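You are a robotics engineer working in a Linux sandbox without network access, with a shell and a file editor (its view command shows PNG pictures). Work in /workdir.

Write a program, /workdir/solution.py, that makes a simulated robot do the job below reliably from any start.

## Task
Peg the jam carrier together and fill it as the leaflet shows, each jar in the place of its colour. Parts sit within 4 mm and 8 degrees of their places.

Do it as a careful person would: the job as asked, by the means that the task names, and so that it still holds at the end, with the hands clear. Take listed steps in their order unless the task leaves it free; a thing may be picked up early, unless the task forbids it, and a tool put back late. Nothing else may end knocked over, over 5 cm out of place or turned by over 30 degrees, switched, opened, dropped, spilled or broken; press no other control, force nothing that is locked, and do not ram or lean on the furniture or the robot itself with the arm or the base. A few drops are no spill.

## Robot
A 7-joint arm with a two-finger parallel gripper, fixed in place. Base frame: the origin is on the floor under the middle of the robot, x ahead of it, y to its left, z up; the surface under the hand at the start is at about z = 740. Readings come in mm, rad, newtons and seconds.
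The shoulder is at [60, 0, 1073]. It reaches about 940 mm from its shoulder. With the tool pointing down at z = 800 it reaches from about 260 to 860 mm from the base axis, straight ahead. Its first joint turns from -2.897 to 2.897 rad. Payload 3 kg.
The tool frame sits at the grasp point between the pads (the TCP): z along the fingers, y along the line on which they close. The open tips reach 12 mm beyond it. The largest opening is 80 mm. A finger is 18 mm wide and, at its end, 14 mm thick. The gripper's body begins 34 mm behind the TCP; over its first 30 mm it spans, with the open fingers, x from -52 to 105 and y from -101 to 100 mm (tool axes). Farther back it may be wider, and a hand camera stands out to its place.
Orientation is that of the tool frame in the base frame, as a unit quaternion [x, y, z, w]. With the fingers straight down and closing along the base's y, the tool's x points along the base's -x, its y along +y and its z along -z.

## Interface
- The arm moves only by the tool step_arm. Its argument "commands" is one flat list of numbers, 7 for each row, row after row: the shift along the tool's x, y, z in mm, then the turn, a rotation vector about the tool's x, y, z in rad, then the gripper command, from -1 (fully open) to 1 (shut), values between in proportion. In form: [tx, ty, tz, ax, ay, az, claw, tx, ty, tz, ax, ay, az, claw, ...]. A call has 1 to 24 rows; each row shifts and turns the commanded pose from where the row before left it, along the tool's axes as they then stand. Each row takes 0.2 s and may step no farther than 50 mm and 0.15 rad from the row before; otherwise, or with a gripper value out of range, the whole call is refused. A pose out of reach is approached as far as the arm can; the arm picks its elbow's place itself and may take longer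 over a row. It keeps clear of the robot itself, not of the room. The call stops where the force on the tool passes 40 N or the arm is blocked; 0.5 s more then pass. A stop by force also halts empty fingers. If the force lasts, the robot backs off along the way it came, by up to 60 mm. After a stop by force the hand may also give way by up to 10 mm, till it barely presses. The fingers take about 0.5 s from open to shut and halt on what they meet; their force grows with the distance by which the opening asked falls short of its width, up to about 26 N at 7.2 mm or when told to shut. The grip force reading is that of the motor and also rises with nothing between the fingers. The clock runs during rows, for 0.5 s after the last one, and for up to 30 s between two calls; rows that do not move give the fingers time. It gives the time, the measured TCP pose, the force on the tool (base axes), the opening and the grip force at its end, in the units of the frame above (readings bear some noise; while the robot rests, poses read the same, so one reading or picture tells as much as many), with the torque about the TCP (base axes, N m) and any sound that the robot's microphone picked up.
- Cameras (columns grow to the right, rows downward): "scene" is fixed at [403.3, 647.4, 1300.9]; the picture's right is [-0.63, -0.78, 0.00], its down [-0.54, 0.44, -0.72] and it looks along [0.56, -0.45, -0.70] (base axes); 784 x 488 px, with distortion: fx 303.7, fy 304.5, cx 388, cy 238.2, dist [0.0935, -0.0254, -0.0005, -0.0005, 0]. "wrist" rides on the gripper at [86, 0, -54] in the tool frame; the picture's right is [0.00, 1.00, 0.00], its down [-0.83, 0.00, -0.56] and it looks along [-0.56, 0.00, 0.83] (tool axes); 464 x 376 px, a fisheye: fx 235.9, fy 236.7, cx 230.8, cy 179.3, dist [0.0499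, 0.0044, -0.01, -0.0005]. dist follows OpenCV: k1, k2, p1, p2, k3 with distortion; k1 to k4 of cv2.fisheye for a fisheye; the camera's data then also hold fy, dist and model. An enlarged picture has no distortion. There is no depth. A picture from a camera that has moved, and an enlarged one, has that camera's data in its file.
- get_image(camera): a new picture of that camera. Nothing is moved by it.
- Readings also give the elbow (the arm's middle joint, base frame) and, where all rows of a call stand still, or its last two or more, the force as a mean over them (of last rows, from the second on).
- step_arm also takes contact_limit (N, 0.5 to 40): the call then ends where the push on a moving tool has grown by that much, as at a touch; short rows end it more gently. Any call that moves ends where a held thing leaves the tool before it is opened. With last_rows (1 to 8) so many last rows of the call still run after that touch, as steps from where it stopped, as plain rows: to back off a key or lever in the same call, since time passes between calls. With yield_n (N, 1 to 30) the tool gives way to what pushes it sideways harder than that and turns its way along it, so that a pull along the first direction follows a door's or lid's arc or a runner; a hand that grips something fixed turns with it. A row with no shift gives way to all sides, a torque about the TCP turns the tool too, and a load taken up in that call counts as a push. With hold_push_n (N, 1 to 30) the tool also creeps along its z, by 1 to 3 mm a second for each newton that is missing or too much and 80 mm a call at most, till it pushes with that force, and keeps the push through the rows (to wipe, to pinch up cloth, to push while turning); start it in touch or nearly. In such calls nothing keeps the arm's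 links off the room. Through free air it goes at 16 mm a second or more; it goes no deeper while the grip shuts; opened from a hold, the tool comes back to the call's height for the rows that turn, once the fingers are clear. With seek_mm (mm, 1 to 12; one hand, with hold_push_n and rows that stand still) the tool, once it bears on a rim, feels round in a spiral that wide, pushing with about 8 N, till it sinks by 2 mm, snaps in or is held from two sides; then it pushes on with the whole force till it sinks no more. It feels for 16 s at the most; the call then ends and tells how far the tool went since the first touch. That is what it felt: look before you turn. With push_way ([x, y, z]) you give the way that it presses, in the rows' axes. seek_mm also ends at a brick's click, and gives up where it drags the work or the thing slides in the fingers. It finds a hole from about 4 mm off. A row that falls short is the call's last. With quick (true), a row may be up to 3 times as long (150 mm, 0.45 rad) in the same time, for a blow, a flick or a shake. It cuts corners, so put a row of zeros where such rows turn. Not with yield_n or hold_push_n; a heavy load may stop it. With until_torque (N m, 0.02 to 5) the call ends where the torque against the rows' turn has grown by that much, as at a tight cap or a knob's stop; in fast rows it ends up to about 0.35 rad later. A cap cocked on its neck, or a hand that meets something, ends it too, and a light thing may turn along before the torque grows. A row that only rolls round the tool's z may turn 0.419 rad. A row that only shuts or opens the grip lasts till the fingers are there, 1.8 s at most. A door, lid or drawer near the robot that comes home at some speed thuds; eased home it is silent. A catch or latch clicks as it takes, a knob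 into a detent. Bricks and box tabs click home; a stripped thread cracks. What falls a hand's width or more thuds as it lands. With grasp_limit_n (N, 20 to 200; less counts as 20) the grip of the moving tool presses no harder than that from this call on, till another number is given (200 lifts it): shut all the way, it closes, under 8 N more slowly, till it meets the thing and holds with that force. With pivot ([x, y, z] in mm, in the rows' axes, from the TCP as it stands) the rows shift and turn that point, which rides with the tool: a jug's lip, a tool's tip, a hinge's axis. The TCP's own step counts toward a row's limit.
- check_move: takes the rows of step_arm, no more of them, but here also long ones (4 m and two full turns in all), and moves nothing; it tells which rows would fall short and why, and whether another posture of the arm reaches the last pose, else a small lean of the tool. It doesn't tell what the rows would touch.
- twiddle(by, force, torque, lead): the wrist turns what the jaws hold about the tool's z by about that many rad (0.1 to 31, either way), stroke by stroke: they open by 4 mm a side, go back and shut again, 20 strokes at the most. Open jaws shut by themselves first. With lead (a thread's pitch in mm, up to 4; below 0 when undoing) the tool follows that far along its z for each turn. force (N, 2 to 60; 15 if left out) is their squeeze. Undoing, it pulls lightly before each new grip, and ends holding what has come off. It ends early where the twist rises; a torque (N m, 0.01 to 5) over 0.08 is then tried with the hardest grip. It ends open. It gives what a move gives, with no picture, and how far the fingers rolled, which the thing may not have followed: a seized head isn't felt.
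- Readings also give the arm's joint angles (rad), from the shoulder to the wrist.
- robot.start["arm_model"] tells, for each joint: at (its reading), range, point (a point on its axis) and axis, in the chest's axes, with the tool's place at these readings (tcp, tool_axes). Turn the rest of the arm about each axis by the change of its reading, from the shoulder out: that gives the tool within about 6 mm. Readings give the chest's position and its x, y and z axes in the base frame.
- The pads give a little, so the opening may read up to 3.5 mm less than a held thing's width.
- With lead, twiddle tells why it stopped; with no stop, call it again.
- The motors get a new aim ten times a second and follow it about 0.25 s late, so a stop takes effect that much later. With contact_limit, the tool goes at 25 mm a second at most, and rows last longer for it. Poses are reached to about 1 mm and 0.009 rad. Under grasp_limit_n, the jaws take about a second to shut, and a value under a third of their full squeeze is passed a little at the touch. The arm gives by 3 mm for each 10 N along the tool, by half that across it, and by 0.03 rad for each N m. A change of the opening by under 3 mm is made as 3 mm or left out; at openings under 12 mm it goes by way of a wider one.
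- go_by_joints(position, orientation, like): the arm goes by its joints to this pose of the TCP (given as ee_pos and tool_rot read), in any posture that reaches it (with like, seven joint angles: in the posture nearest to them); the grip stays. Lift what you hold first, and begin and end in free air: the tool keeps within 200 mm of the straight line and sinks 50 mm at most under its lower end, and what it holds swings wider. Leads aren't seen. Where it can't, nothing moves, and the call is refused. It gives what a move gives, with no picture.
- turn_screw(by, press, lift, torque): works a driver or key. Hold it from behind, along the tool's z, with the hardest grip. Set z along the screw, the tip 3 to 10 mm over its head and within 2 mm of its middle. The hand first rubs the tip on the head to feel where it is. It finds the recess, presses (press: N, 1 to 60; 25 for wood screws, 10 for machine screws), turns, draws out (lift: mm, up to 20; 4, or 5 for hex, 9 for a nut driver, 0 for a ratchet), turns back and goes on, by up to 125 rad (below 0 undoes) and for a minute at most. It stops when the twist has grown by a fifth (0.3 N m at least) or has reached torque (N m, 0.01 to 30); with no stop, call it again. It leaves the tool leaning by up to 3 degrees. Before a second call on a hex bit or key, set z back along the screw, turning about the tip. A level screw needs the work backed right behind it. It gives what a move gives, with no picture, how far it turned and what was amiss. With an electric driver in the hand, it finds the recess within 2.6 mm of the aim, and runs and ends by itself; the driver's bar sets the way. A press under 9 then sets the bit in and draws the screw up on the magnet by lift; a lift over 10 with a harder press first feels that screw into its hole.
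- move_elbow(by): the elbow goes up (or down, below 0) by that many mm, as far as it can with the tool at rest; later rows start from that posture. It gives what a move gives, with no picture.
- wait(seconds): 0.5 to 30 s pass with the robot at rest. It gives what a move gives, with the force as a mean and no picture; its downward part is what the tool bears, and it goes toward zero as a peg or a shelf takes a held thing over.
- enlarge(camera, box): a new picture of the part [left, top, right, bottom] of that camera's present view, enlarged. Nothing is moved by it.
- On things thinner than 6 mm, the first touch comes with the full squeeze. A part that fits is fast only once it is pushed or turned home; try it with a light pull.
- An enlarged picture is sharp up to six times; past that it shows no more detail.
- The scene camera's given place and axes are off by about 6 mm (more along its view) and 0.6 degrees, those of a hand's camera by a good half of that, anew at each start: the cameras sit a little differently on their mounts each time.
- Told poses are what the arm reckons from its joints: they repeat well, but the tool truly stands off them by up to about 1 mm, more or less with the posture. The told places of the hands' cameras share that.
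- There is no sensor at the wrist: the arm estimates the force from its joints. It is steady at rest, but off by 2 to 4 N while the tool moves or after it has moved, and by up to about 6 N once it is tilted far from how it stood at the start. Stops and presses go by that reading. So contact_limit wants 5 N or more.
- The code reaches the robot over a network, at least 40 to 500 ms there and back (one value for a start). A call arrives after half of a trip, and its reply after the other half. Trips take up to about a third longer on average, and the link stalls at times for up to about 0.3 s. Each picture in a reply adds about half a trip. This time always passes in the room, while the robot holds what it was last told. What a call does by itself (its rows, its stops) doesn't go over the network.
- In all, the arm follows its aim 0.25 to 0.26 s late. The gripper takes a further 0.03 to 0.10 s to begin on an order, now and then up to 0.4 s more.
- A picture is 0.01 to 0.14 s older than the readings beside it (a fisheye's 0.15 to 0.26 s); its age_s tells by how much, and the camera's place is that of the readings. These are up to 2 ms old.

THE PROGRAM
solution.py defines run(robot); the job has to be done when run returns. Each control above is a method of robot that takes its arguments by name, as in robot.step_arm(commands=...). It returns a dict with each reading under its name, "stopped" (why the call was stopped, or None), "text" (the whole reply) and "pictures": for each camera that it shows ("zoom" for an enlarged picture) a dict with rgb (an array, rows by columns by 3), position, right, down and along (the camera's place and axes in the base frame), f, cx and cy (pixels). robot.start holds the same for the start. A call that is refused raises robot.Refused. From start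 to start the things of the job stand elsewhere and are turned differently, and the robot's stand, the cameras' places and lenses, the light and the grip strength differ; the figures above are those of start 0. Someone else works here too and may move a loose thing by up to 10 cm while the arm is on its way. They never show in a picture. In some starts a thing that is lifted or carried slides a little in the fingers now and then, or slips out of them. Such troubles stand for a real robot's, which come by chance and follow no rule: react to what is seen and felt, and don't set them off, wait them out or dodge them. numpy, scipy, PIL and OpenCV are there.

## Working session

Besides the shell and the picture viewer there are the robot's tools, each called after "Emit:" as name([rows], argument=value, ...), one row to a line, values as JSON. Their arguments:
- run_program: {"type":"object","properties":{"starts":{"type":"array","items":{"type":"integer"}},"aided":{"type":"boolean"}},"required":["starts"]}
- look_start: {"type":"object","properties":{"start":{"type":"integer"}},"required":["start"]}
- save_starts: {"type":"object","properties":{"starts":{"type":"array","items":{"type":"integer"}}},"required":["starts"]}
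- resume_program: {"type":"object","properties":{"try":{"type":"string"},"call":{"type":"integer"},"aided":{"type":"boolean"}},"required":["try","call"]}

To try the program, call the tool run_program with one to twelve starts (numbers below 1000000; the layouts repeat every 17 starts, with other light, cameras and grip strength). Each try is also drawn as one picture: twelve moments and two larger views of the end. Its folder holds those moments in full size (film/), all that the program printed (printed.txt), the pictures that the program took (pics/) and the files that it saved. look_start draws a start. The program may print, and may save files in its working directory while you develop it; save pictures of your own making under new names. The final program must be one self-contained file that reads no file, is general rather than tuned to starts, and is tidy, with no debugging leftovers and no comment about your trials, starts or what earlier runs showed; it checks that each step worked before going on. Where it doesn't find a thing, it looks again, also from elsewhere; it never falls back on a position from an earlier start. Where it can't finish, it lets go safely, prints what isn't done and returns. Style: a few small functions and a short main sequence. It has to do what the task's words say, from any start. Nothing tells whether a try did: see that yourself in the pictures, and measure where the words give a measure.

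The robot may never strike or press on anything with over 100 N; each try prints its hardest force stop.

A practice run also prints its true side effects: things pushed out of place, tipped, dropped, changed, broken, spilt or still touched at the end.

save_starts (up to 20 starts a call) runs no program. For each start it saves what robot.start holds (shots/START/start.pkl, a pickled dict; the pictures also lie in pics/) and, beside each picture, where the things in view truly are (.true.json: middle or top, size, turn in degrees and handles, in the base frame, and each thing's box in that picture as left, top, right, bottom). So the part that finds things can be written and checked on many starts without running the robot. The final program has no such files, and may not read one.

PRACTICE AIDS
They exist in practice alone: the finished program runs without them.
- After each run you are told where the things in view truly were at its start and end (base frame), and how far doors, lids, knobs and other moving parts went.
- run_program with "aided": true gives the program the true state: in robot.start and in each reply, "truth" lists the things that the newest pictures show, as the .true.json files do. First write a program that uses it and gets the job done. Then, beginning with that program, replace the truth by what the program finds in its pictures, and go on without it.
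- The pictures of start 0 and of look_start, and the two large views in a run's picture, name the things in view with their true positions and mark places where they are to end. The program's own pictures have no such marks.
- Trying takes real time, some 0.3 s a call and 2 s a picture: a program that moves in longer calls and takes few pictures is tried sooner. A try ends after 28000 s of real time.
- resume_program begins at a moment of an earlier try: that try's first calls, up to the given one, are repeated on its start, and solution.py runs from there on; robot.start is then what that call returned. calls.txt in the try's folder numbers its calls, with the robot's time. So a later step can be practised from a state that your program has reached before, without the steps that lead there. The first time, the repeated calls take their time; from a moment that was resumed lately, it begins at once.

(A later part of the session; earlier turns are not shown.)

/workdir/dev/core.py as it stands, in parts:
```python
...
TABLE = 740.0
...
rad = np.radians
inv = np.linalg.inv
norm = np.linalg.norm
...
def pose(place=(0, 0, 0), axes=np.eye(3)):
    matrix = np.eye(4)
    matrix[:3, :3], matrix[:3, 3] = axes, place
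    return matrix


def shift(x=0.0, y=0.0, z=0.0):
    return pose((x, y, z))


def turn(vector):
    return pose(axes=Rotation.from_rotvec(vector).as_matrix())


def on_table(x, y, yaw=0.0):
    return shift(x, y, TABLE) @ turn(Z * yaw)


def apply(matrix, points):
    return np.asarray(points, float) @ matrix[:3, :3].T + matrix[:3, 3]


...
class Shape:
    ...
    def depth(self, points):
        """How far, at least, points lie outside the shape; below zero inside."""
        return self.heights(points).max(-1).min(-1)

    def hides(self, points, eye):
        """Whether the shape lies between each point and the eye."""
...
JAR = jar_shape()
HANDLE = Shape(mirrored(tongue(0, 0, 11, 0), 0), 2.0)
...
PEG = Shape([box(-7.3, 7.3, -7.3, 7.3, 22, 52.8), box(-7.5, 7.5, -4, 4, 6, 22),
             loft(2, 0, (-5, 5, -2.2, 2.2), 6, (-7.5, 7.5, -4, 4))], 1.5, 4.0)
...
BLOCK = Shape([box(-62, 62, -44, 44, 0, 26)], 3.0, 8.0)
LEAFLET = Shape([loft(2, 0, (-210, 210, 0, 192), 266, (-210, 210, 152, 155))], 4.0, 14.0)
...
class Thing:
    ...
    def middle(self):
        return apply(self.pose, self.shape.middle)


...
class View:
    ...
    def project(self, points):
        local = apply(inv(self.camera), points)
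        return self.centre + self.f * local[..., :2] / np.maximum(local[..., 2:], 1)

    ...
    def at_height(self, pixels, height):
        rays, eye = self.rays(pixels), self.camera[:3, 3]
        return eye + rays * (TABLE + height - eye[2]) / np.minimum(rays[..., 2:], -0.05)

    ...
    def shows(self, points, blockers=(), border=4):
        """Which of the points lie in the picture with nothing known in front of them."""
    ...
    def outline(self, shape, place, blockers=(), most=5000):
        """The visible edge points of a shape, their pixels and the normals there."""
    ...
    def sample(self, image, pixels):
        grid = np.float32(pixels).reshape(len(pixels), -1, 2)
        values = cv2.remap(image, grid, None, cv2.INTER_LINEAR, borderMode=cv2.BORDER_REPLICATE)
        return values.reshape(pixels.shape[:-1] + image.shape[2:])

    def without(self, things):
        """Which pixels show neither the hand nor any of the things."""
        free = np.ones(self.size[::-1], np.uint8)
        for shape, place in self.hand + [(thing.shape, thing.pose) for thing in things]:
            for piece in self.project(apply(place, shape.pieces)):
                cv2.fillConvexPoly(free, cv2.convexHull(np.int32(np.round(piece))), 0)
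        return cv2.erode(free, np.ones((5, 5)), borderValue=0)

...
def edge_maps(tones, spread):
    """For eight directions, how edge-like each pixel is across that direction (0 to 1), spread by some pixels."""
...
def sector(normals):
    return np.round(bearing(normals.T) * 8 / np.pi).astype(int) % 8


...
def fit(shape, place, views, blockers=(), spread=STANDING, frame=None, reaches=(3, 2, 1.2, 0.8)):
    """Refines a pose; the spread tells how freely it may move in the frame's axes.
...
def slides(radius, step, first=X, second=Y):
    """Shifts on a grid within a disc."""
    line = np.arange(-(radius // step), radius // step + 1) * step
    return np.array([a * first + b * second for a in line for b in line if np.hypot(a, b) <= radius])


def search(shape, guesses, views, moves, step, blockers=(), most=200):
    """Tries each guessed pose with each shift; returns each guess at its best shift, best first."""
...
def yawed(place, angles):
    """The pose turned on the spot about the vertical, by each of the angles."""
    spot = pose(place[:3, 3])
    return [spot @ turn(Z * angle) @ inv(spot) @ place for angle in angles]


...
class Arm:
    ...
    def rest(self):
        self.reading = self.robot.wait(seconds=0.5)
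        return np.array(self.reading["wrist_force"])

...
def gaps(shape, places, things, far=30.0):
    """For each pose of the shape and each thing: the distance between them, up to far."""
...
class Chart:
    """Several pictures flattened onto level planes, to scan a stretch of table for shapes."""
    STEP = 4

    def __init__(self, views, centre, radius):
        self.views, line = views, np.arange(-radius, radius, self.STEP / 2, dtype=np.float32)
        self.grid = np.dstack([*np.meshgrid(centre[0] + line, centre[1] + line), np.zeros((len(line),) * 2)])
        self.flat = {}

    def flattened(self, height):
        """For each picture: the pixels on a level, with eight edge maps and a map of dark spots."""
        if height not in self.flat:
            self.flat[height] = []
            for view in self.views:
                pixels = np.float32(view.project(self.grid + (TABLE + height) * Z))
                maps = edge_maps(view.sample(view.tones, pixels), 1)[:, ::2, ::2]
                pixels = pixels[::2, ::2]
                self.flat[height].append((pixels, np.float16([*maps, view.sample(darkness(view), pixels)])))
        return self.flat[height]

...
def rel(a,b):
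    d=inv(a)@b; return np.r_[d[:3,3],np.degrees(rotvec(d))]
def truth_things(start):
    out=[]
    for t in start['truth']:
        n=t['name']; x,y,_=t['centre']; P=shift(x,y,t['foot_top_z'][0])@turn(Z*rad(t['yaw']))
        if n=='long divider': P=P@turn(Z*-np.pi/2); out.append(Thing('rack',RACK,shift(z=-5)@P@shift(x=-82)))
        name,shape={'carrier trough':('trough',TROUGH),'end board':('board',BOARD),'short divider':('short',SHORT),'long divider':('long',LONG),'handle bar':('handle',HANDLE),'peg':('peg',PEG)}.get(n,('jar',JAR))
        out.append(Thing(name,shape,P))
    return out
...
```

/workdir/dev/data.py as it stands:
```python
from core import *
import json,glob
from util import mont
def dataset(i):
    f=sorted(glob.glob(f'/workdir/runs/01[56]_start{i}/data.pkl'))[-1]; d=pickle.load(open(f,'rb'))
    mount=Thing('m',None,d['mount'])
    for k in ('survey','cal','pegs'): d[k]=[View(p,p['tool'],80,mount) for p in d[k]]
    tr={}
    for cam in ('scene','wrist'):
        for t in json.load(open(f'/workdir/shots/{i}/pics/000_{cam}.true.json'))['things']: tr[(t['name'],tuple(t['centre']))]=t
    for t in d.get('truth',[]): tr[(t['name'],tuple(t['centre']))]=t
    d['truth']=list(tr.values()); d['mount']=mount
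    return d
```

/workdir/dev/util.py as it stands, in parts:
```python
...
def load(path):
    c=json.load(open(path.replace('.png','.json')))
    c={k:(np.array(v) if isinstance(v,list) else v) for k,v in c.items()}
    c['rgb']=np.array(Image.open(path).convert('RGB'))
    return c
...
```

View /tmp/a.jpg

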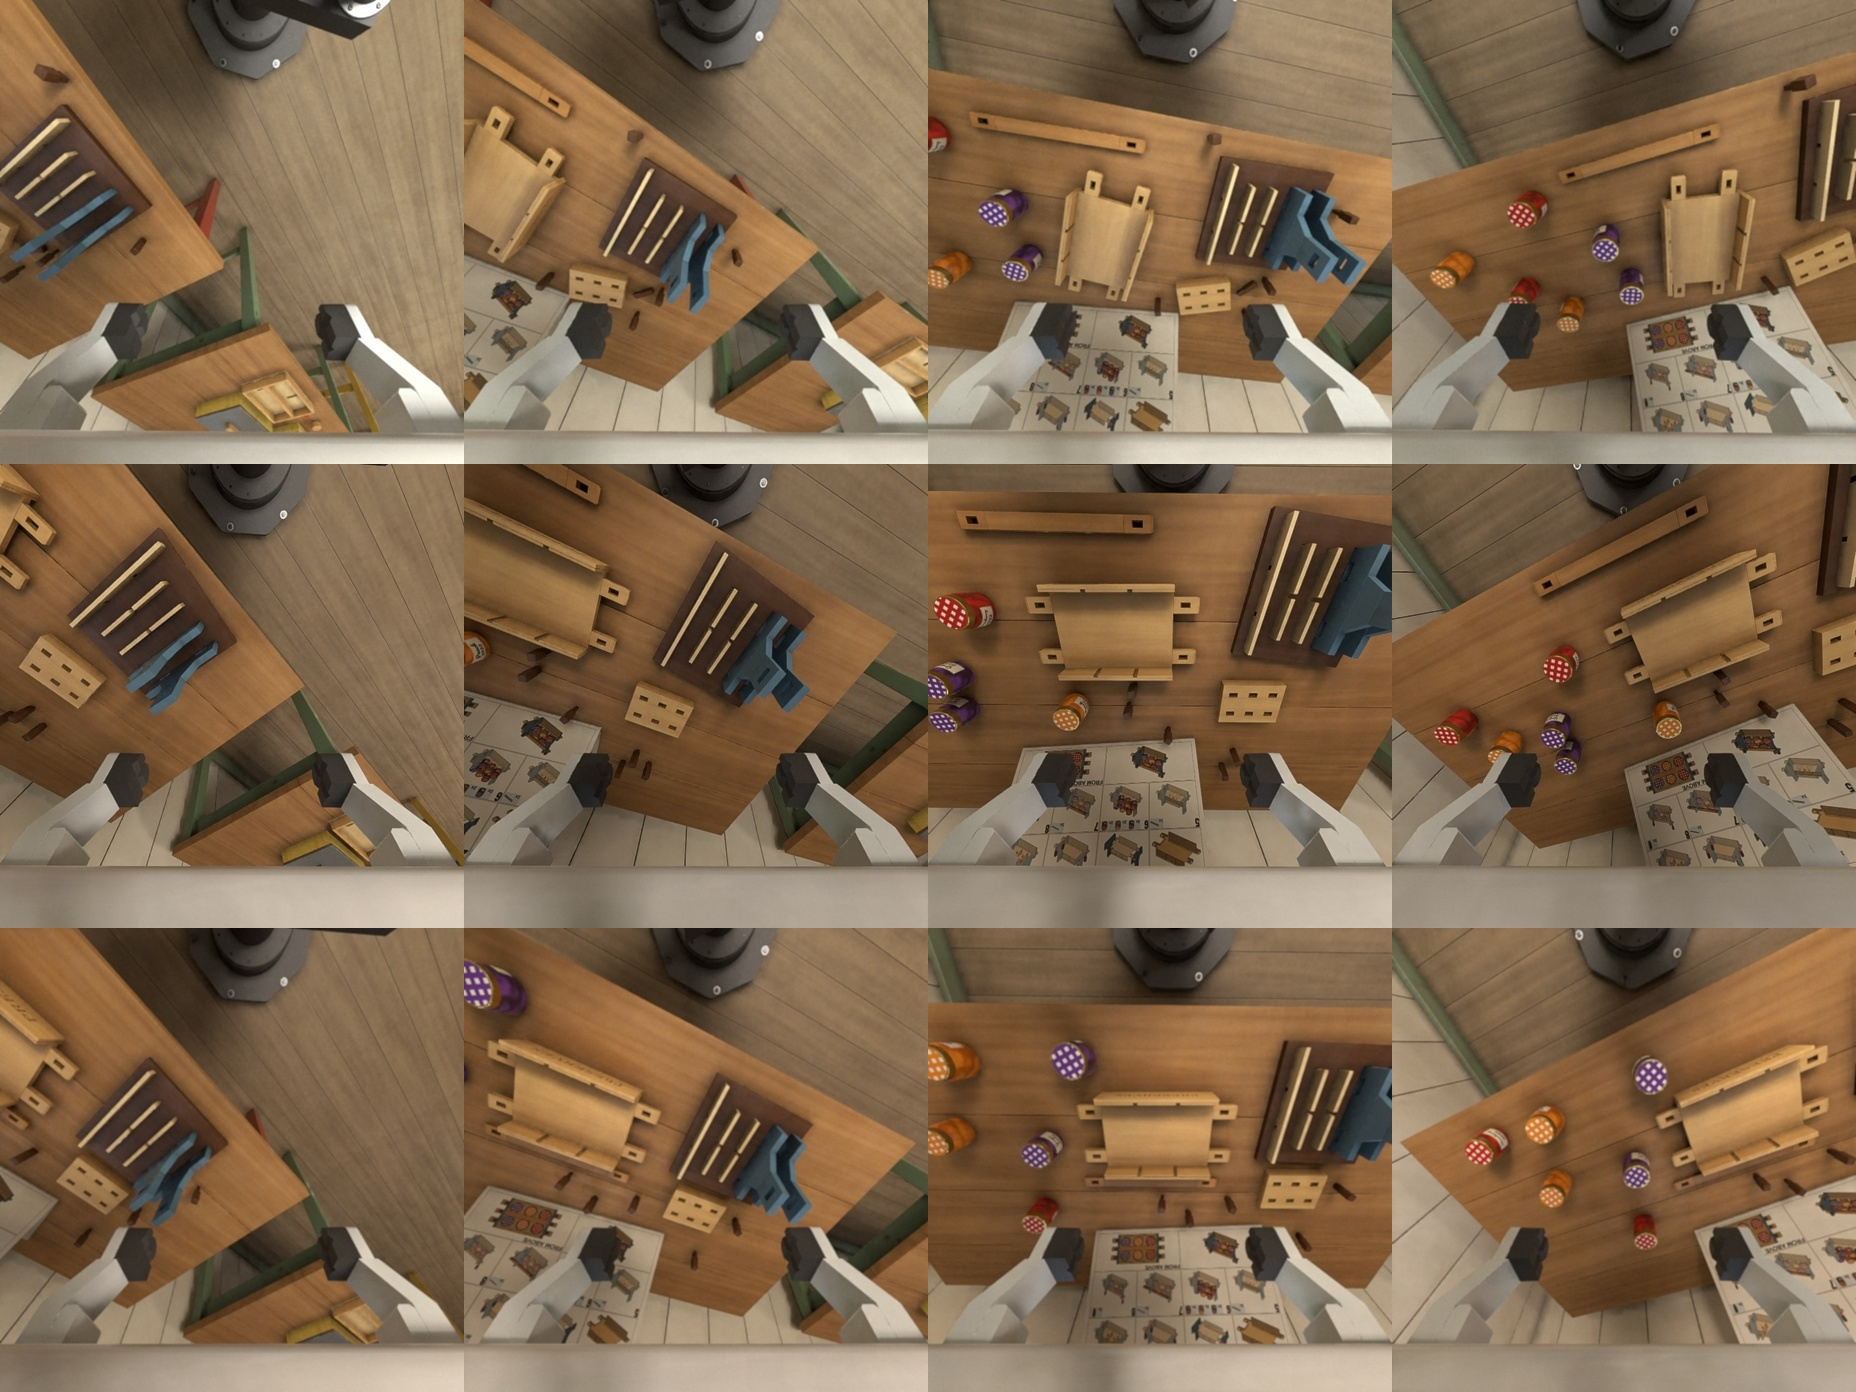

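```bash
cd /workdir/dev; cat > t8.py <<'E'
from data import *
ims=[]
for i in range(17):
    d=dataset(i); T=truth_things(d); V=d['survey']; t0=time.time()
    rack=[t for t in T if t.name=='rack'][0]
    G=[g for x in (150,300,450) for g in yawed(rack.pose@shift(x,300),rad(np.arange(-16,17,2)))]
    ps=search(LEAFLET,G,V,slides(140,7),7,most=100)
    t1=time.time()
    out=[]
    for p in ps[:3]:
        p=search(LEAFLET,yawed(p,rad([-1,0,1])),V,slides(12,3),3)[0]
        out.append(fit(LEAFLET,p,V,reaches=(6,4,3,2)))
    p,sc=max(out,key=lambda o:o[1])
    print(i,rel(rack.pose,p),[round(o[1],2) for o in out],round(t1-t0,1),round(time.time()-t1,1))
    v=max(V,key=lambda v:len(v.outline(LEAFLET,p)[0])); im=v.rgb[...,::-1].copy()
    for q in v.outline(LEAFLET,p)[1]: cv2.circle(im,(int(q[0]),int(q[1])),1,(0,255,0),-1)
    ims.append(im[200:])
ims+= [ims[0]*0]*3
cv2.imwrite('/tmp/a.jpg',np.vstack([np.hstack(ims[k:k+4]) for k in range(0,20,4)]))
E
python t8.py
```

```text
0 [368.77 345.04   0.     0.    -0.     2.47] [np.float64(0.79), np.float64(0.79), np.float64(0.79)] 0.8 0.4
1 [215.12 303.79   0.     0.    -0.    -3.46] [np.float64(0.62), np.float64(0.62), np.float64(0.62)] 0.7 0.3
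2 [321.15 305.43   0.     0.    -0.     2.4 ] [np.float64(0.72), np.float64(0.72), np.float64(0.72)] 0.7 0.3
3 [319.85 323.93   0.     0.     0.     2.06] [np.float64(0.73), np.float64(0.73), np.float64(0.73)] 0.7 0.3
4 [311.04 357.73   0.     0.    -0.     6.79] [np.float64(0.82), np.float64(0.82), np.float64(0.82)] 0.6 0.3
5 [163.72 343.95   0.     0.    -0.    16.39] [np.float64(0.77), np.float64(0.77), np.float64(0.77)] 0.6 0.3
6 [352.91 328.77   0.     0.     0.    -5.49] [np.float64(0.71), np.float64(0.71), np.float64(0.71)] 0.6 0.3
7 [247.37 317.48   0.     0.     0.     5.59] [np.float32(0.78), np.float32(0.78), np.float32(0.78)] 0.7 0.3
8 [242.39 336.93   0.     0.     0.   -12.74] [np.float64(0.79), np.float64(0.79), np.float64(0.8)] 0.6 0.3
9 [335.78 370.9    0.     0.    -0.    11.85] [np.float64(0.78), np.float64(0.78), np.float64(0.78)] 0.8 0.3
10 [255.58 338.6    0.     0.     0.     4.82] [np.float32(0.86), np.float32(0.86), np.float32(0.86)] 0.7 0.3
11 [297.54 331.24   0.     0.    -0.     4.62] [np.float32(0.81), np.float32(0.81), np.float32(0.81)] 0.7 0.3
12 [184.26 289.24   0.     0.     0.    -0.19] [np.float32(0.75), np.float32(0.74), np.float32(0.75)] 0.8 0.3
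13 [217.21 295.26   0.     0.     0.    -8.55] [np.float64(0.79), np.float64(0.79), np.float64(0.79)] 0.6 0.3
14 [335.16 340.56   0.     0.    -0.     8.55] [np.float32(0.74), np.float32(0.74), np.float32(0.74)] 0.7 0.3
15 [336.37 283.1    0.     0.     0.    -0.73] [np.float32(0.73), np.float32(0.73), np.float32(0.73)] 0.7 0.3
16 [174.13 363.72   0.     0.     0.     3.3 ] [np.float64(0.66), np.float64(0.66), np.float64(0.64)] 0.6 0.2
```

View /tmp/a.jpg

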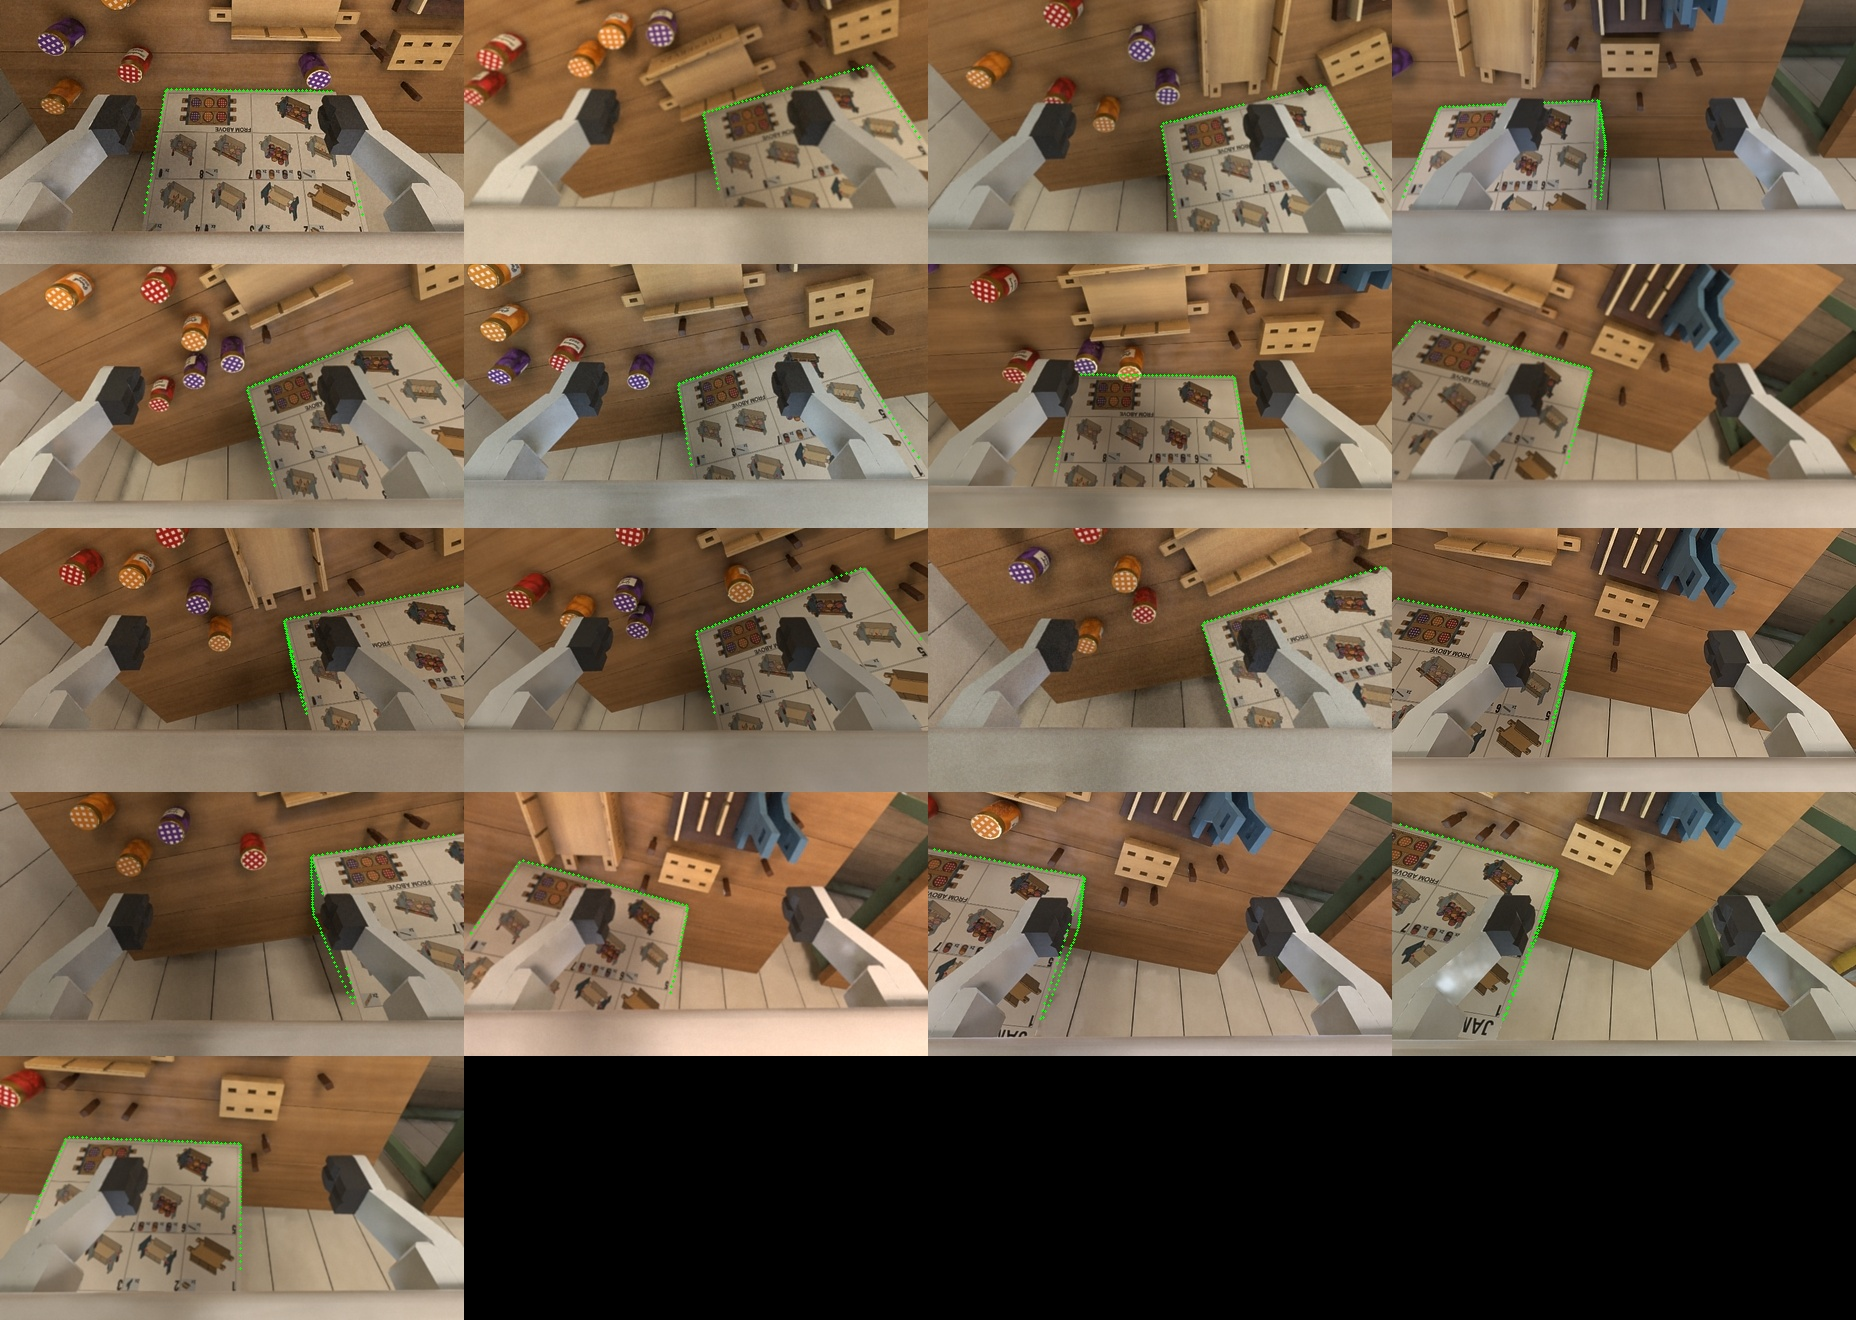

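```bash
cd /workdir/dev; cat > p5_find.py <<'E'


# ---------------------------------------------------------------- finding things

class Chart:
    """Several pictures flattened onto level planes, to scan a stretch of table for shapes."""
    STEP = 4

    def __init__(self, views, centre, radius):
        self.views, line = views, np.arange(-radius, radius, self.STEP / 2, dtype=np.float32)
        self.grid = np.dstack([*np.meshgrid(centre[0] + line, centre[1] + line), np.zeros((len(line),) * 2)])
        self.flat = {}

    def flattened(self, height):
        """For each picture: the pixels on a level, with eight edge maps and a map of dark spots."""
        if height not in self.flat:
            self.flat[height] = []
            for view in self.views:
                pixels = np.float32(view.project(self.grid + (TABLE + height) * Z))
                maps = edge_maps(view.sample(view.tones, pixels), 1)[:, ::2, ::2]
                pixels = pixels[::2, ::2]
                dark = cv2.GaussianBlur(view.sample(darkness(view), pixels), (0, 0), 1.0)
                self.flat[height].append((pixels, np.float16([*maps, dark])))
        return self.flat[height]

    def layer(self, height, masks):
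        total, count = 0.1, 0.4
        for view, mask, (pixels, maps) in zip(self.views, masks, self.flattened(height)):
            free = np.float32(view.sample(mask, pixels))
            total, count = total + maps * free, count + free
        return np.pad(total / count, ((0, 0), (60, 60), (60, 60)))

    def scan(self, shape, rest, known, count):
        """Scores and poses of the likeliest places for a shape that lies so, where no known thing is."""
        points, tangents = landmarks(shape, rest)
        masks = [view.without([thing for thing in known if thing.shape is not LEAFLET]) for view in self.views]
        layers = {height: self.layer(height, masks) for height in np.unique(points[:, 2])}
        size = len(self.grid) // 2
        best, angles = np.zeros((2, size, size), np.float32)
        for yaw in np.arange(0, 2 * np.pi, self.STEP / max(norm(points[:, :2], axis=1).max(), 0.1)):
            cells = np.round(apply(turn(Z * yaw), points) / self.STEP).astype(int) + 60
            maps = np.where(tangents.any(1), sector(apply(turn(Z * (yaw + np.pi / 2)), tangents)), 8)
            score = np.zeros_like(best)
            for (x, y, _), height, k in zip(cells, points[:, 2], maps):
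                score += layers[height][k, y:y + size, x:x + size] / len(points)
            angles[score > best], best = yaw, np.maximum(best, score)
        peaks = np.argwhere((best == cv2.dilate(best, np.ones((7, 7)))) & (best > 0.3))
        found = []
        for y, x in peaks[np.argsort(-best[tuple(peaks.T)])]:
            place = on_table(*self.grid[2 * y, 2 * x, :2], angles[y, x]) @ rest
            if len(found) < count and norm(place[:2, 3]) < 1020 and (gaps(shape, place[None], known) > -4).all():
                found.append((best[y, x], place))
        return found


def darkness(view):
    """How much darker each brown pixel is than its surroundings (0 to 1)."""
    red, green, _ = np.log(cv2.GaussianBlur(np.float32(view.rgb), (0, 0), 0.8) + 4).transpose(2, 0, 1)
    disc = cv2.getStructuringElement(cv2.MORPH_ELLIPSE, (25, 25))
    return np.clip(cv2.morphologyEx(green, cv2.MORPH_BLACKHAT, disc) / 0.7, 0, 1) * (red - green > 0.25)


def landmarks(shape, rest, most=100):
    """Points to scan for, with their edge's direction: level edges that show from above, or a peg's dark core."""
    if shape is PEG:
        points, tangents = apply(rest, np.outer([10, 22, 34, 46], Z)), np.zeros((4, 3))
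    else:
        points, tangents = apply(rest, shape.points), shape.tangents @ rest[:3, :3].T
        seen = ~shape.hides(apply(inv(rest), points + 0.3 * Z), apply(inv(rest), 1e6 * Z))
        keep = np.flatnonzero(seen & (abs(tangents[:, 2]) < 0.01) & (points[:, 2] > 4))
        keep = keep[::len(keep) // most + 1]
        points, tangents = points[keep], tangents[keep]
    points[:, 2] = np.round(points[:, 2] / 6) * 6
    return points, tangents
E
cat p1_geom.py p2_view.py p3_arm.py p4_cell.py p5_find.py dbg.py > core.py
cat > t5.py <<'E'
from data import *
LY=shift(y=26,z=7.3)@turn(X*np.pi/2)
for i in map(int,sys.argv[1:]):
    d=dataset(i); T=truth_things(d); V=d['survey']; t0=time.time()
    c=np.mean([v.at_height(v.centre,0) for v in V],0); ch=Chart(V,c,760); known=[t for t in T if t.name in('trough','rack','board','short','long')]
    rack=[t for t in T if t.name=='rack'][0]
    G=[g for x in (150,300,450) for g in yawed(rack.pose@shift(x,300),rad(np.arange(-16,17,2)))]
    p=fit(LEAFLET,search(LEAFLET,G,V,slides(140,7),7,most=100)[0],V,reaches=(8,6,4,3,2))[0]; known.append(Thing('leaflet',LEAFLET,p))
    for name,sh,n in (('block',BLOCK,1),('jar',JAR,6),('handle',HANDLE,1),('peg',PEG,6)):
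        out=[]; tr=[t for t in T if t.name==name]
        for k in range(n+1):
            c=ch.scan(sh,pose(),known,1)
            if not c: break
            s,p=c[0]; out.append((round(float(s),2),int(min([norm((t.pose-p)[:2,3]) for t in tr]+[999]))))
            if k<n: known.append(Thing(name,sh,p))
        print(i,name,*out,round(time.time()-t0,1))
    col=[]
    for j in [t for t in known if t.name=='jar']:
        pts=apply(j.pose,slides(18,3)+66*Z); cs=np.concatenate([v.sample(v.rgb,v.project(pts))[v.shows(pts,[(k.shape,k.pose) for k in known if k is not j])] for v in V]).mean(0)
        tj=[t['name'][:5] for t in d['truth'] if 'jar' in t['name'] and norm(np.array(t['centre'][:2])-j.pose[:2,3])<20]
        col.append((round(float(np.log(cs[2]/cs[1])),2),round(float(np.log(cs[0]/cs[1])),2),*tj))
    print('   ',*sorted(col))
E
(python t5.py 0 1 2 3 4 5 6 7 8 > /tmp/o1 &  python t5.py 9 10 11 12 13 14 15 16 > /tmp/o2; wait); cat /tmp/o1 /tmp/o2 | grep -v block
```

```text
0 jar (0.82, 1) (0.81, 210) (0.8, 345) (0.8, 148) (0.78, 2) (0.75, 2) (0.51, 233) 4.4
0 handle (0.77, 1) (0.56, 406) 7.8
0 peg (0.83, 4) (0.8, 4) (0.8, 8) (0.76, 234) (0.73, 6) (0.73, 7) (0.72, 1) 10.7
    (-0.65, 0.42, 'peach') (-0.6, 0.41) (-0.16, 0.83, 'straw') (-0.14, 0.79, 'straw') (0.37, 0.32) (0.38, 0.35)
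1 jar (0.86, 2) (0.84, 90) (0.84, 102) (0.71, 0) (0.69, 244) (0.65, 1) (0.44, 435) 4.2
1 handle (0.75, 2) (0.53, 945) 7.2
1 peg (0.86, 5) (0.82, 7) (0.81, 1) (0.77, 3) (0.74, 82) (0.73, 5) (0.73, 101) 9.6
    (-0.55, 0.4, 'peach') (-0.54, 0.41) (-0.22, 0.6, 'straw') (-0.2, 0.62, 'straw') (0.14, 0.25) (0.22, 0.29)
2 jar (0.85, 252) (0.83, 159) (0.81, 1) (0.76, 118) (0.73, 3) (0.73, 3) (0.47, 522) 4.0
2 handle (0.78, 1) (0.56, 412) 7.1
2 peg (0.83, 6) (0.83, 3) (0.81, 1) (0.77, 8) (0.74, 3) (0.69, 105) (0.61, 87) 9.7
    (-0.49, 0.37, 'peach') (-0.44, 0.35) (-0.14, 0.6, 'straw') (-0.13, 0.67, 'straw') (0.28, 0.21) (0.32, 0.23)
3 jar (0.82, 3) (0.79, 147) (0.78, 108) (0.76, 1) (0.72, 197) (0.69, 1) (0.47, 670) 4.0
3 handle (0.76, 2) (0.53, 434) 6.9
3 peg (0.84, 4) (0.83, 5) (0.83, 9) (0.79, 7) (0.76, 3) (0.72, 108) (0.71, 4) 8.9
    (-0.41, 0.35) (-0.41, 0.36, 'peach') (-0.03, 0.53, 'straw') (-0.03, 0.64, 'straw') (0.32, 0.21) (0.34, 0.18)
4 jar (0.85, 221) (0.83, 126) (0.81, 123) (0.78, 2) (0.78, 4) (0.64, 3) (0.47, 348) 4.8
4 handle (0.79, 1) (0.56, 423) 7.7
4 peg (0.81, 2) (0.79, 280) (0.78, 6) (0.77, 4) (0.72, 2) (0.71, 2) (0.71, 112) 10.2
    (-0.59, 0.38, 'peach') (-0.54, 0.38) (-0.13, 0.72, 'straw') (-0.12, 0.64, 'straw') (0.34, 0.25) (0.34, 0.27)
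5 jar (0.82, 1) (0.8, 124) (0.79, 168) (0.75, 1) (0.74, 127) (0.73, 1) (0.49, 550) 4.2
5 handle (0.81, 0) (0.53, 417) 7.5
5 peg (0.81, 5) (0.81, 230) (0.8, 231) (0.8, 5) (0.79, 227) (0.76, 7) (0.76, 229) 10.3
    (-0.55, 0.32) (-0.52, 0.31, 'peach') (-0.06, 0.71, 'straw') (-0.04, 0.58, 'straw') (0.36, 0.21) (0.41, 0.19)
6 jar (0.85, 255) (0.83, 0) (0.8, 152) (0.77, 165) (0.76, 0) (0.68, 3) (0.44, 594) 4.4
6 handle (0.79, 0) (0.52, 399) 7.7
6 peg (0.85, 193) (0.84, 7) (0.82, 7) (0.78, 5) (0.78, 7) (0.75, 6) (0.74, 6) 10.4
    (-0.64, 0.41, 'peach') (-0.49, 0.37) (-0.15, 0.7, 'straw') (-0.13, 0.65, 'straw') (0.28, 0.23) (0.31, 0.29)
7 jar (0.85, 296) (0.82, 171) (0.81, 127) (0.81, 2) (0.73, 2) (0.67, 0) (0.48, 394) 4.1
7 handle (0.62, 2) (0.54, 144) 7.2
7 peg (0.84, 7) (0.84, 1) (0.83, 2) (0.82, 133) (0.8, 5) (0.78, 5) (0.71, 2) 9.5
    (-0.57, 0.41) (-0.51, 0.41, 'peach') (-0.17, 0.67, 'straw') (-0.14, 0.6, 'straw') (0.27, 0.27) (0.31, 0.31)
8 jar (0.83, 239) (0.83, 0) (0.79, 137) (0.77, 1) (0.72, 201) (0.69, 1) (0.49, 480) 4.3
8 handle (0.78, 0) (0.54, 484) 7.7
8 peg (0.86, 209) (0.83, 3) (0.81, 2) (0.81, 3) (0.79, 2) (0.79, 202) (0.79, 4) 10.4
    (-0.65, 0.44, 'peach') (-0.57, 0.43) (-0.2, 0.82, 'straw') (-0.18, 0.84, 'straw') (0.27, 0.33) (0.33, 0.34)
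9 jar (0.84, 239) (0.76, 137) (0.76, 142) (0.75, 4) (0.68, 4) (0.65, 1) (0.5, 592) 4.2
9 handle (0.78, 3) (0.57, 425) 7.4
9 peg (0.84, 3) (0.83, 4) (0.81, 6) (0.8, 6) (0.8, 79) (0.77, 112) (0.77, 6) 10.5
    (-0.59, 0.41) (-0.56, 0.41, 'peach') (-0.18, 0.76, 'straw') (-0.17, 0.79, 'straw') (0.32, 0.32) (0.32, 0.32)
10 jar (0.85, 86) (0.78, 165) (0.77, 1) (0.77, 0) (0.77, 1) (0.76, 160) (0.45, 589) 4.0
10 handle (0.78, 0) (0.58, 417) 6.7
10 peg (0.87, 0) (0.83, 87) (0.82, 6) (0.8, 6) (0.78, 2) (0.75, 4) (0.69, 98) 8.6
    (-0.53, 0.39) (-0.48, 0.39, 'peach') (-0.13, 0.75, 'straw') (-0.1, 0.67, 'straw') (0.33, 0.28) (0.35, 0.3)
11 jar (0.81, 119) (0.81, 123) (0.79, 3) (0.79, 2) (0.71, 196) (0.71, 2) (0.48, 231) 3.7
11 handle (0.8, 2) (0.6, 432) 6.5
11 peg (0.85, 99) (0.83, 7) (0.83, 9) (0.82, 9) (0.81, 3) (0.8, 108) (0.8, 2) 8.5
    (-0.69, 0.43, 'peach') (-0.66, 0.44) (-0.17, 0.88, 'straw') (-0.13, 0.85, 'straw') (0.38, 0.38) (0.41, 0.38)
12 jar (0.82, 90) (0.81, 154) (0.79, 123) (0.78, 0) (0.76, 0) (0.76, 1) (0.47, 261) 4.0
12 handle (0.76, 1) (0.56, 406) 7.2
12 peg (0.84, 2) (0.84, 6) (0.84, 4) (0.83, 7) (0.82, 6) (0.77, 154) (0.71, 293) 9.3
    (-0.62, 0.44, 'peach') (-0.59, 0.44) (-0.18, 0.81, 'straw') (-0.13, 0.73, 'straw') (0.32, 0.32) (0.34, 0.34)
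13 jar (0.86, 0) (0.81, 92) (0.81, 131) (0.76, 132) (0.76, 0) (0.7, 1) (0.46, 513) 4.0
13 handle (0.81, 0) (0.52, 427) 7.3
13 peg (0.84, 8) (0.83, 6) (0.82, 6) (0.76, 6) (0.72, 220) (0.71, 110) (0.72, 114) 9.4
    (-0.49, 0.4) (-0.46, 0.43, 'peach') (-0.14, 0.75, 'straw') (-0.13, 0.64, 'straw') (0.2, 0.27) (0.29, 0.3)
14 jar (0.86, 159) (0.82, 1) (0.81, 3) (0.8, 148) (0.76, 2) (0.66, 243) (0.47, 114) 3.8
14 handle (0.81, 1) (0.57, 406) 6.7
14 peg (0.86, 117) (0.85, 117) (0.85, 4) (0.83, 161) (0.82, 3) (0.82, 4) (0.82, 8) 8.8
    (-0.54, 0.38, 'peach') (-0.47, 0.36) (-0.09, 0.78, 'straw') (-0.03, 0.67, 'straw') (0.4, 0.3) (0.41, 0.29)
15 jar (0.85, 207) (0.82, 114) (0.81, 112) (0.78, 1) (0.69, 2) (0.63, 0) (0.49, 636) 3.8
15 handle (0.79, 1) (0.55, 452) 6.7
15 peg (0.85, 3) (0.84, 3) (0.81, 4) (0.78, 123) (0.78, 2) (0.77, 133) (0.77, 4) 8.8
    (-0.63, 0.32, 'peach') (-0.56, 0.3) (-0.13, 0.79, 'straw') (-0.12, 0.67, 'straw') (0.41, 0.29) (0.43, 0.28)
16 jar (0.86, 1) (0.83, 0) (0.81, 89) (0.79, 114) (0.72, 2) (0.68, 254) (0.44, 463) 4.3
16 handle (0.75, 1) (0.54, 512) 7.7
16 peg (0.82, 6) (0.82, 6) (0.8, 4) (0.78, 4) (0.78, 5) (0.75, 1) (0.71, 655) 9.9
    (-0.51, 0.37, 'peach') (-0.5, 0.37) (-0.13, 0.6, 'straw') (-0.11, 0.61, 'straw') (0.23, 0.24) (0.27, 0.24)
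```

```bash
cd /workdir/dev; cat > t9.py <<'E'
from data import *
import pickle
for i in map(int,sys.argv[1:]):
    d=dataset(i); T=truth_things(d); V=d['survey']; t0=time.time()
    c=np.mean([v.at_height(v.centre,0) for v in V],0); ch=Chart(V,c,760); known=[t for t in T if t.name in('trough','rack','board','short','long','handle')]
    rack=[t for t in T if t.name=='rack'][0]
    G=[g for x in (150,300,450) for g in yawed(rack.pose@shift(x,300),rad(np.arange(-16,17,2)))]
    p=fit(LEAFLET,search(LEAFLET,G,V,slides(140,7),7,most=100)[0],V,reaches=(8,6,4,3,2))[0]; known.append(Thing('leaflet',LEAFLET,p))
    for name,sh,n in (('block',BLOCK,1),('jar',JAR,6)):
        known+=[Thing(name,sh,fit(sh,p,V)[0]) for s,p in ch.scan(sh,pose(),known,n)]
    pickle.dump([(t.name,t.pose) for t in known],open(f'/tmp/known{i}.pkl','wb'))
E
(python t9.py 0 1 2 3 4 5 6 7 8 > /tmp/o1 &  python t9.py 9 10 11 12 13 14 15 16 > /tmp/o2; wait)
cat > t10.py <<'E'
from data import *
ims=[]
for i in map(int,sys.argv[1:]):
    d=dataset(i); T=truth_things(d); V=d['survey']
    known=[Thing(n,globals()[n.upper()],p) for n,p in pickle.load(open(f'/tmp/known{i}.pkl','rb'))]
    c=np.mean([v.at_height(v.centre,0) for v in V],0); ch=Chart(V,c,760)
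    C=ch.scan(PEG,pose(),known,10); row=[]
    for v in V[1:3]:
        im=v.rgb[...,::-1].copy()
        for s,p in C:
            a,b=np.int32(v.project(apply(p,[(0,0,0),(0,0,52)]))); cv2.line(im,a,b,(0,255,0)); cv2.putText(im,'%d'%(s*100),b,0,.4,(0,255,255))
        row.append(im); row.append(np.uint8(np.dstack([darkness(v)*255*v.without([k for k in known if k.name!='leaflet'])]*3)))
    ims.append(np.hstack(row)[:400])
cv2.imwrite('/tmp/a.jpg',np.vstack(ims))
E
python t10.py 5 13 14
```

```text
(no output)
```

View /tmp/a.jpg

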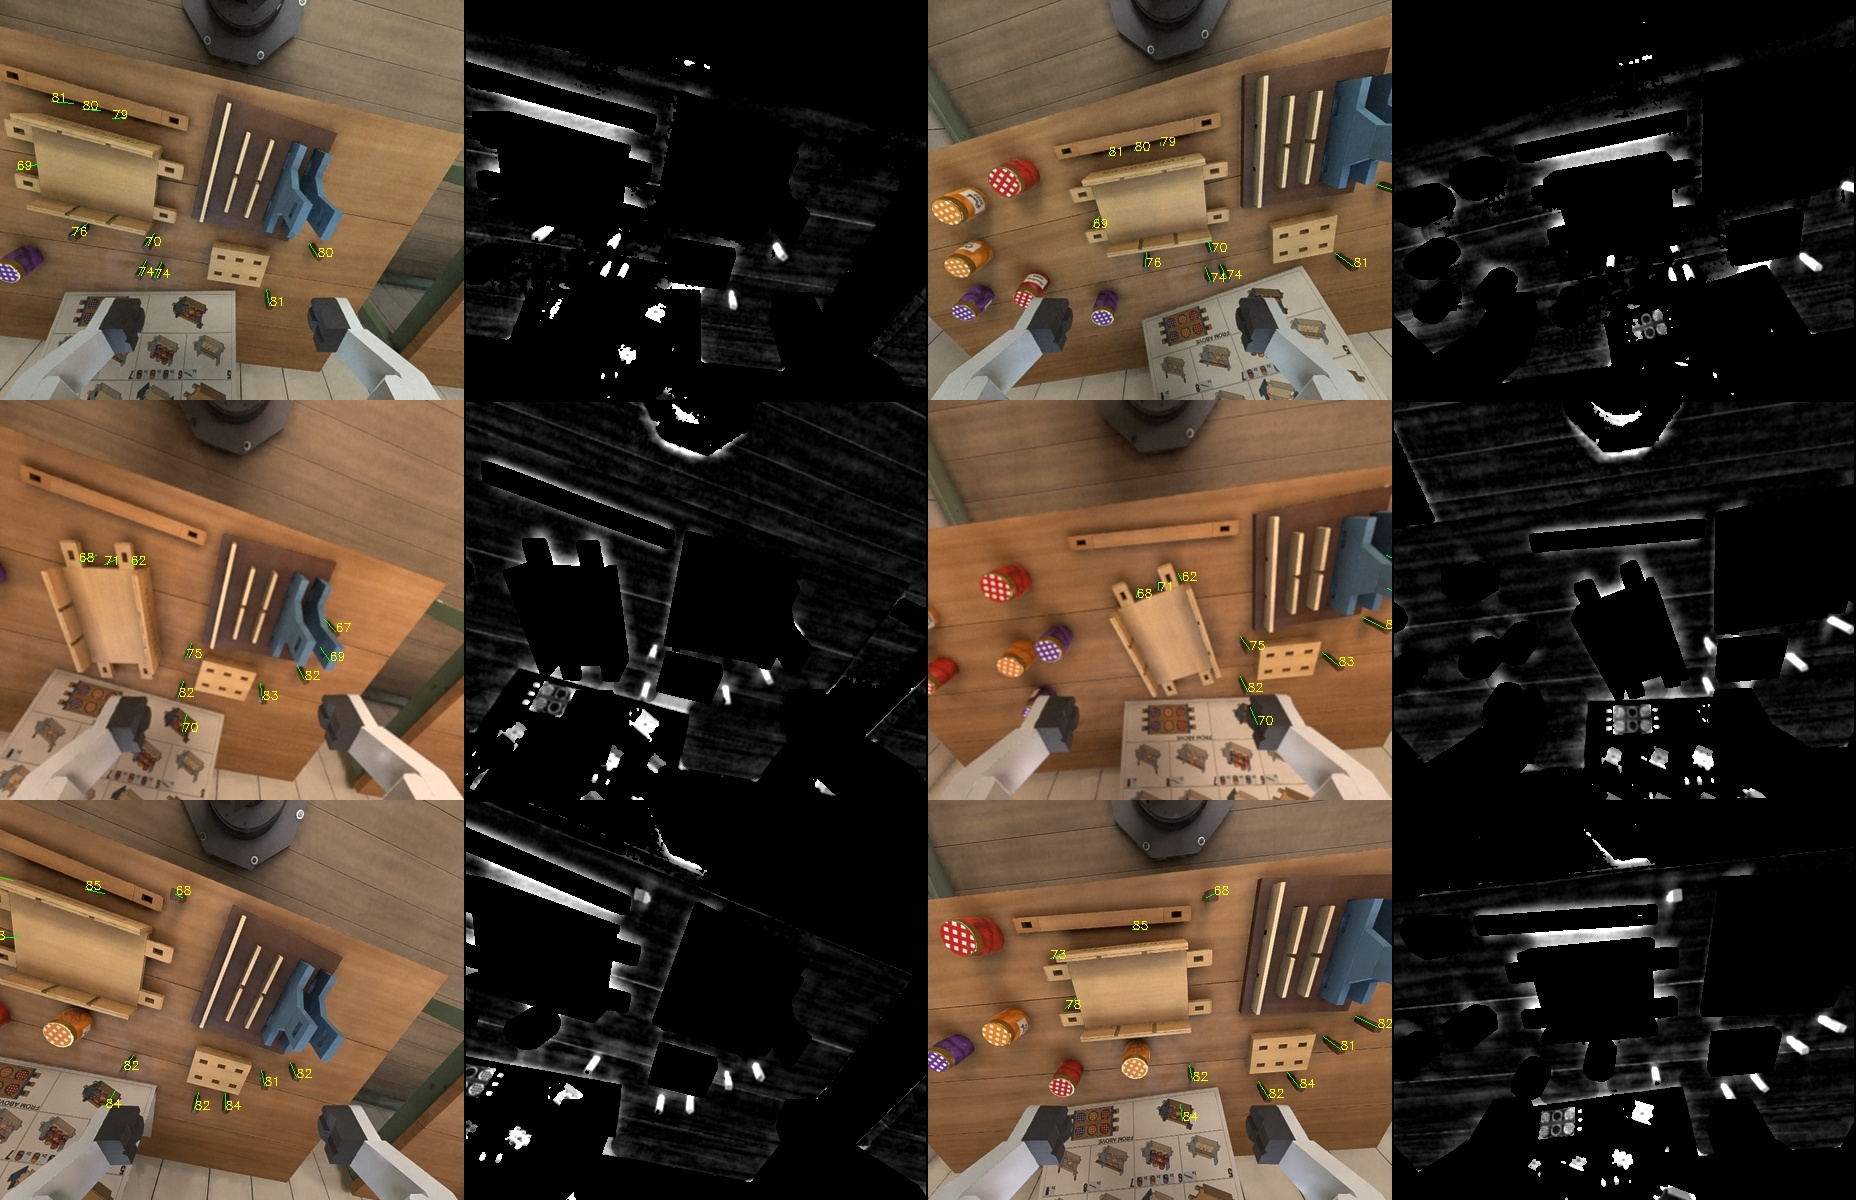

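```bash
cd /workdir/dev; python - <<'E'
s=open('p5_find.py').read()
s=s.replace("""            if len(found) < count and norm(place[:2, 3]) < 1020 and (gaps(shape, place[None], known) > -4).all():
""","""            middle = apply(place, shape.middle)
            if len(found) < count and norm(middle[:2]) < 1020 and all(
                    thing.shape.depth(apply(inv(thing.pose), middle)) > 3 for thing in known):
""")
open('p5_find.py','w').write(s)
E
cat p1_geom.py p2_view.py p3_arm.py p4_cell.py p5_find.py dbg.py > core.py
cat > t10.py <<'E'
from data import *
for i in map(int,sys.argv[1:]):
    d=dataset(i); T=truth_things(d); V=d['survey']; t0=time.time()
    known=[Thing(n,globals()[n.upper()],p) for n,p in pickle.load(open(f'/tmp/known{i}.pkl','rb'))]
    c=np.mean([v.at_height(v.centre,0) for v in V],0); ch=Chart(V,c,760); tr=[t for t in T if t.name=='peg']
    C=ch.scan(PEG,pose(),known,16); out=[]; bl=[(k.shape,k.pose) for k in known]
    for s,p in C:
        W=[v for v in V+d['cal'] if v.shows(apply(p,[PEG.middle]),bl).any()]
        if not W: continue
        G=search(PEG,yawed(p,rad(np.arange(0,180,15))),W,slides(11,1.5),1.5,bl)
        q,sc=max([fit(PEG,g,W,bl) for g in G[:2]],key=lambda o:o[1])
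        e=min(tr,key=lambda t:norm((t.pose-q)[:2,3])); dist=norm((e.pose-q)[:2,3])
        out.append((sc,s,dist,(rel(e.pose,q)[5]+90)%180-90,len(W)))
    out.sort(reverse=True)
    print(i,' '.join(('%d/%d(%.0f,%.0f°)'%(a*100,b*100,c,y) if c<25 else 'x%d/%d'%(a*100,b*100)) for a,b,c,y,n in out[:9]),round(time.time()-t0))
E
(python t10.py 0 1 2 3 4 5 6 7 8 > /tmp/o1 &  python t10.py 9 10 11 12 13 14 15 16 > /tmp/o2; wait); cat /tmp/o1 /tmp/o2
```

```text
0 87/80(2,0°) 86/73(1,-3°) 84/73(2,-5°) 80/77(1,-1°) 78/83(2,-10°) 75/71(1,5°) x60/42 x48/60 x42/46 8
1 78/82(2,-0°) 75/71(1,-3°) 74/86(2,2°) 74/77(2,11°) 72/73(2,2°) 69/80(3,-5°) x54/49 x50/59 x37/62 7
2 81/83(1,2°) 80/76(2,12°) 79/83(2,4°) 79/80(1,3°) 67/73(1,2°) x39/45 x39/55 x34/52 x30/50 9
3 84/78(2,2°) 84/71(1,1°) 84/75(2,-0°) 82/82(2,2°) 77/83(2,6°) 77/82(2,6°) x55/63 x42/59 x42/44 8
4 89/77(1,2°) 86/78(2,6°) 86/72(1,4°) 83/71(2,-1°) 78/58(1,-4°) 78/80(3,23°) x44/57 x43/66 x42/46 11
5 90/76(1,-1°) 88/74(1,3°) 86/80(2,-7°) 86/70(1,1°) 85/74(1,1°) 85/81(2,1°) x43/67 x42/43 x39/43 12
6 91/73(3,5°) 83/76(1,-1°) 82/82(3,14°) 80/78(2,10°) 76/78(2,-4°) 68/83(2,5°) x45/54 x42/51 x38/57 9
7 88/78(1,2°) 87/71(2,6°) 78/83(1,-5°) 71/79(2,4°) 71/83(3,-16°) 66/82(3,-68°) x48/70 x45/49 x38/44 9
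8 90/80(1,-2°) 87/78(2,-0°) 87/79(2,-2°) 86/83(1,0°) 85/81(1,-2°) 84/77(2,1°) x58/48 x56/48 x53/48 10
9 89/84(2,2°) 89/80(2,-1°) 86/80(4,-3°) 84/76(2,0°) 80/77(4,15°) 77/82(2,-2°) x45/57 x44/51 x43/68 8
10 91/79(2,-6°) 84/82(2,1°) 82/64(1,-2°) 79/78(1,-6°) 78/74(1,-1°) 70/86(2,5°) x49/50 x48/48 x45/48 8
11 91/83(4,3°) 89/79(2,2°) 88/81(2,3°) 87/73(2,3°) 83/81(2,2°) 83/83(3,-2°) x49/67 x47/42 x38/55 9
12 85/83(1,1°) 85/84(0,-2°) 85/82(3,6°) 81/84(3,4°) 73/82(2,-72°) x49/54 x43/58 x43/58 x37/70 9
13 83/75(1,-2°) 79/82(1,-1°) 77/67(1,-14°) 73/82(2,4°) 70/83(3,-4°) 61/69(3,-79°) x42/47 x39/71 x36/46 9
14 91/68(1,0°) 85/81(2,0°) 84/82(0,-3°) 81/84(2,-7°) 80/82(0,-1°) 79/82(1,4°) x50/45 x50/43 x42/78 11
15 91/77(1,-1°) 91/77(1,-2°) 86/77(0,-1°) 86/81(0,-2°) 85/83(1,-4°) 82/84(1,-1°) x44/74 x42/65 x42/49 8
16 82/77(1,1°) 81/82(1,1°) x80/64 79/77(1,0°) 74/81(2,4°) 73/79(1,11°) 69/75(1,-0°) x62/60 x62/71 9
```

```bash
cd /workdir/dev; cat > t11.py <<'E'
from data import *
ims=[]
for i in map(int,sys.argv[1:]):
    d=dataset(i); T=truth_things(d); V=d['survey']
    known=[Thing(n,globals()[n.upper()],p) for n,p in pickle.load(open(f'/tmp/known{i}.pkl','rb'))]
    c=np.mean([v.at_height(v.centre,0) for v in V],0); ch=Chart(V,c,760)
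    C=ch.scan(PEG,pose(),known,12); row=[]
    for v in V[0:4]:
        im=v.rgb[...,::-1].copy()
        for s,p in C:
            a,b=np.int32(v.project(apply(p,[(0,0,0),(0,0,52)]))); cv2.line(im,a,b,(0,255,0)); cv2.putText(im,'%d'%(s*100),b,0,.4,(0,255,255))
        row.append(im)
    ims.append(np.hstack(row)[:400])
cv2.imwrite('/tmp/a.jpg',np.vstack(ims))
E
python t11.py 16 12
```

```text
(no output)
```

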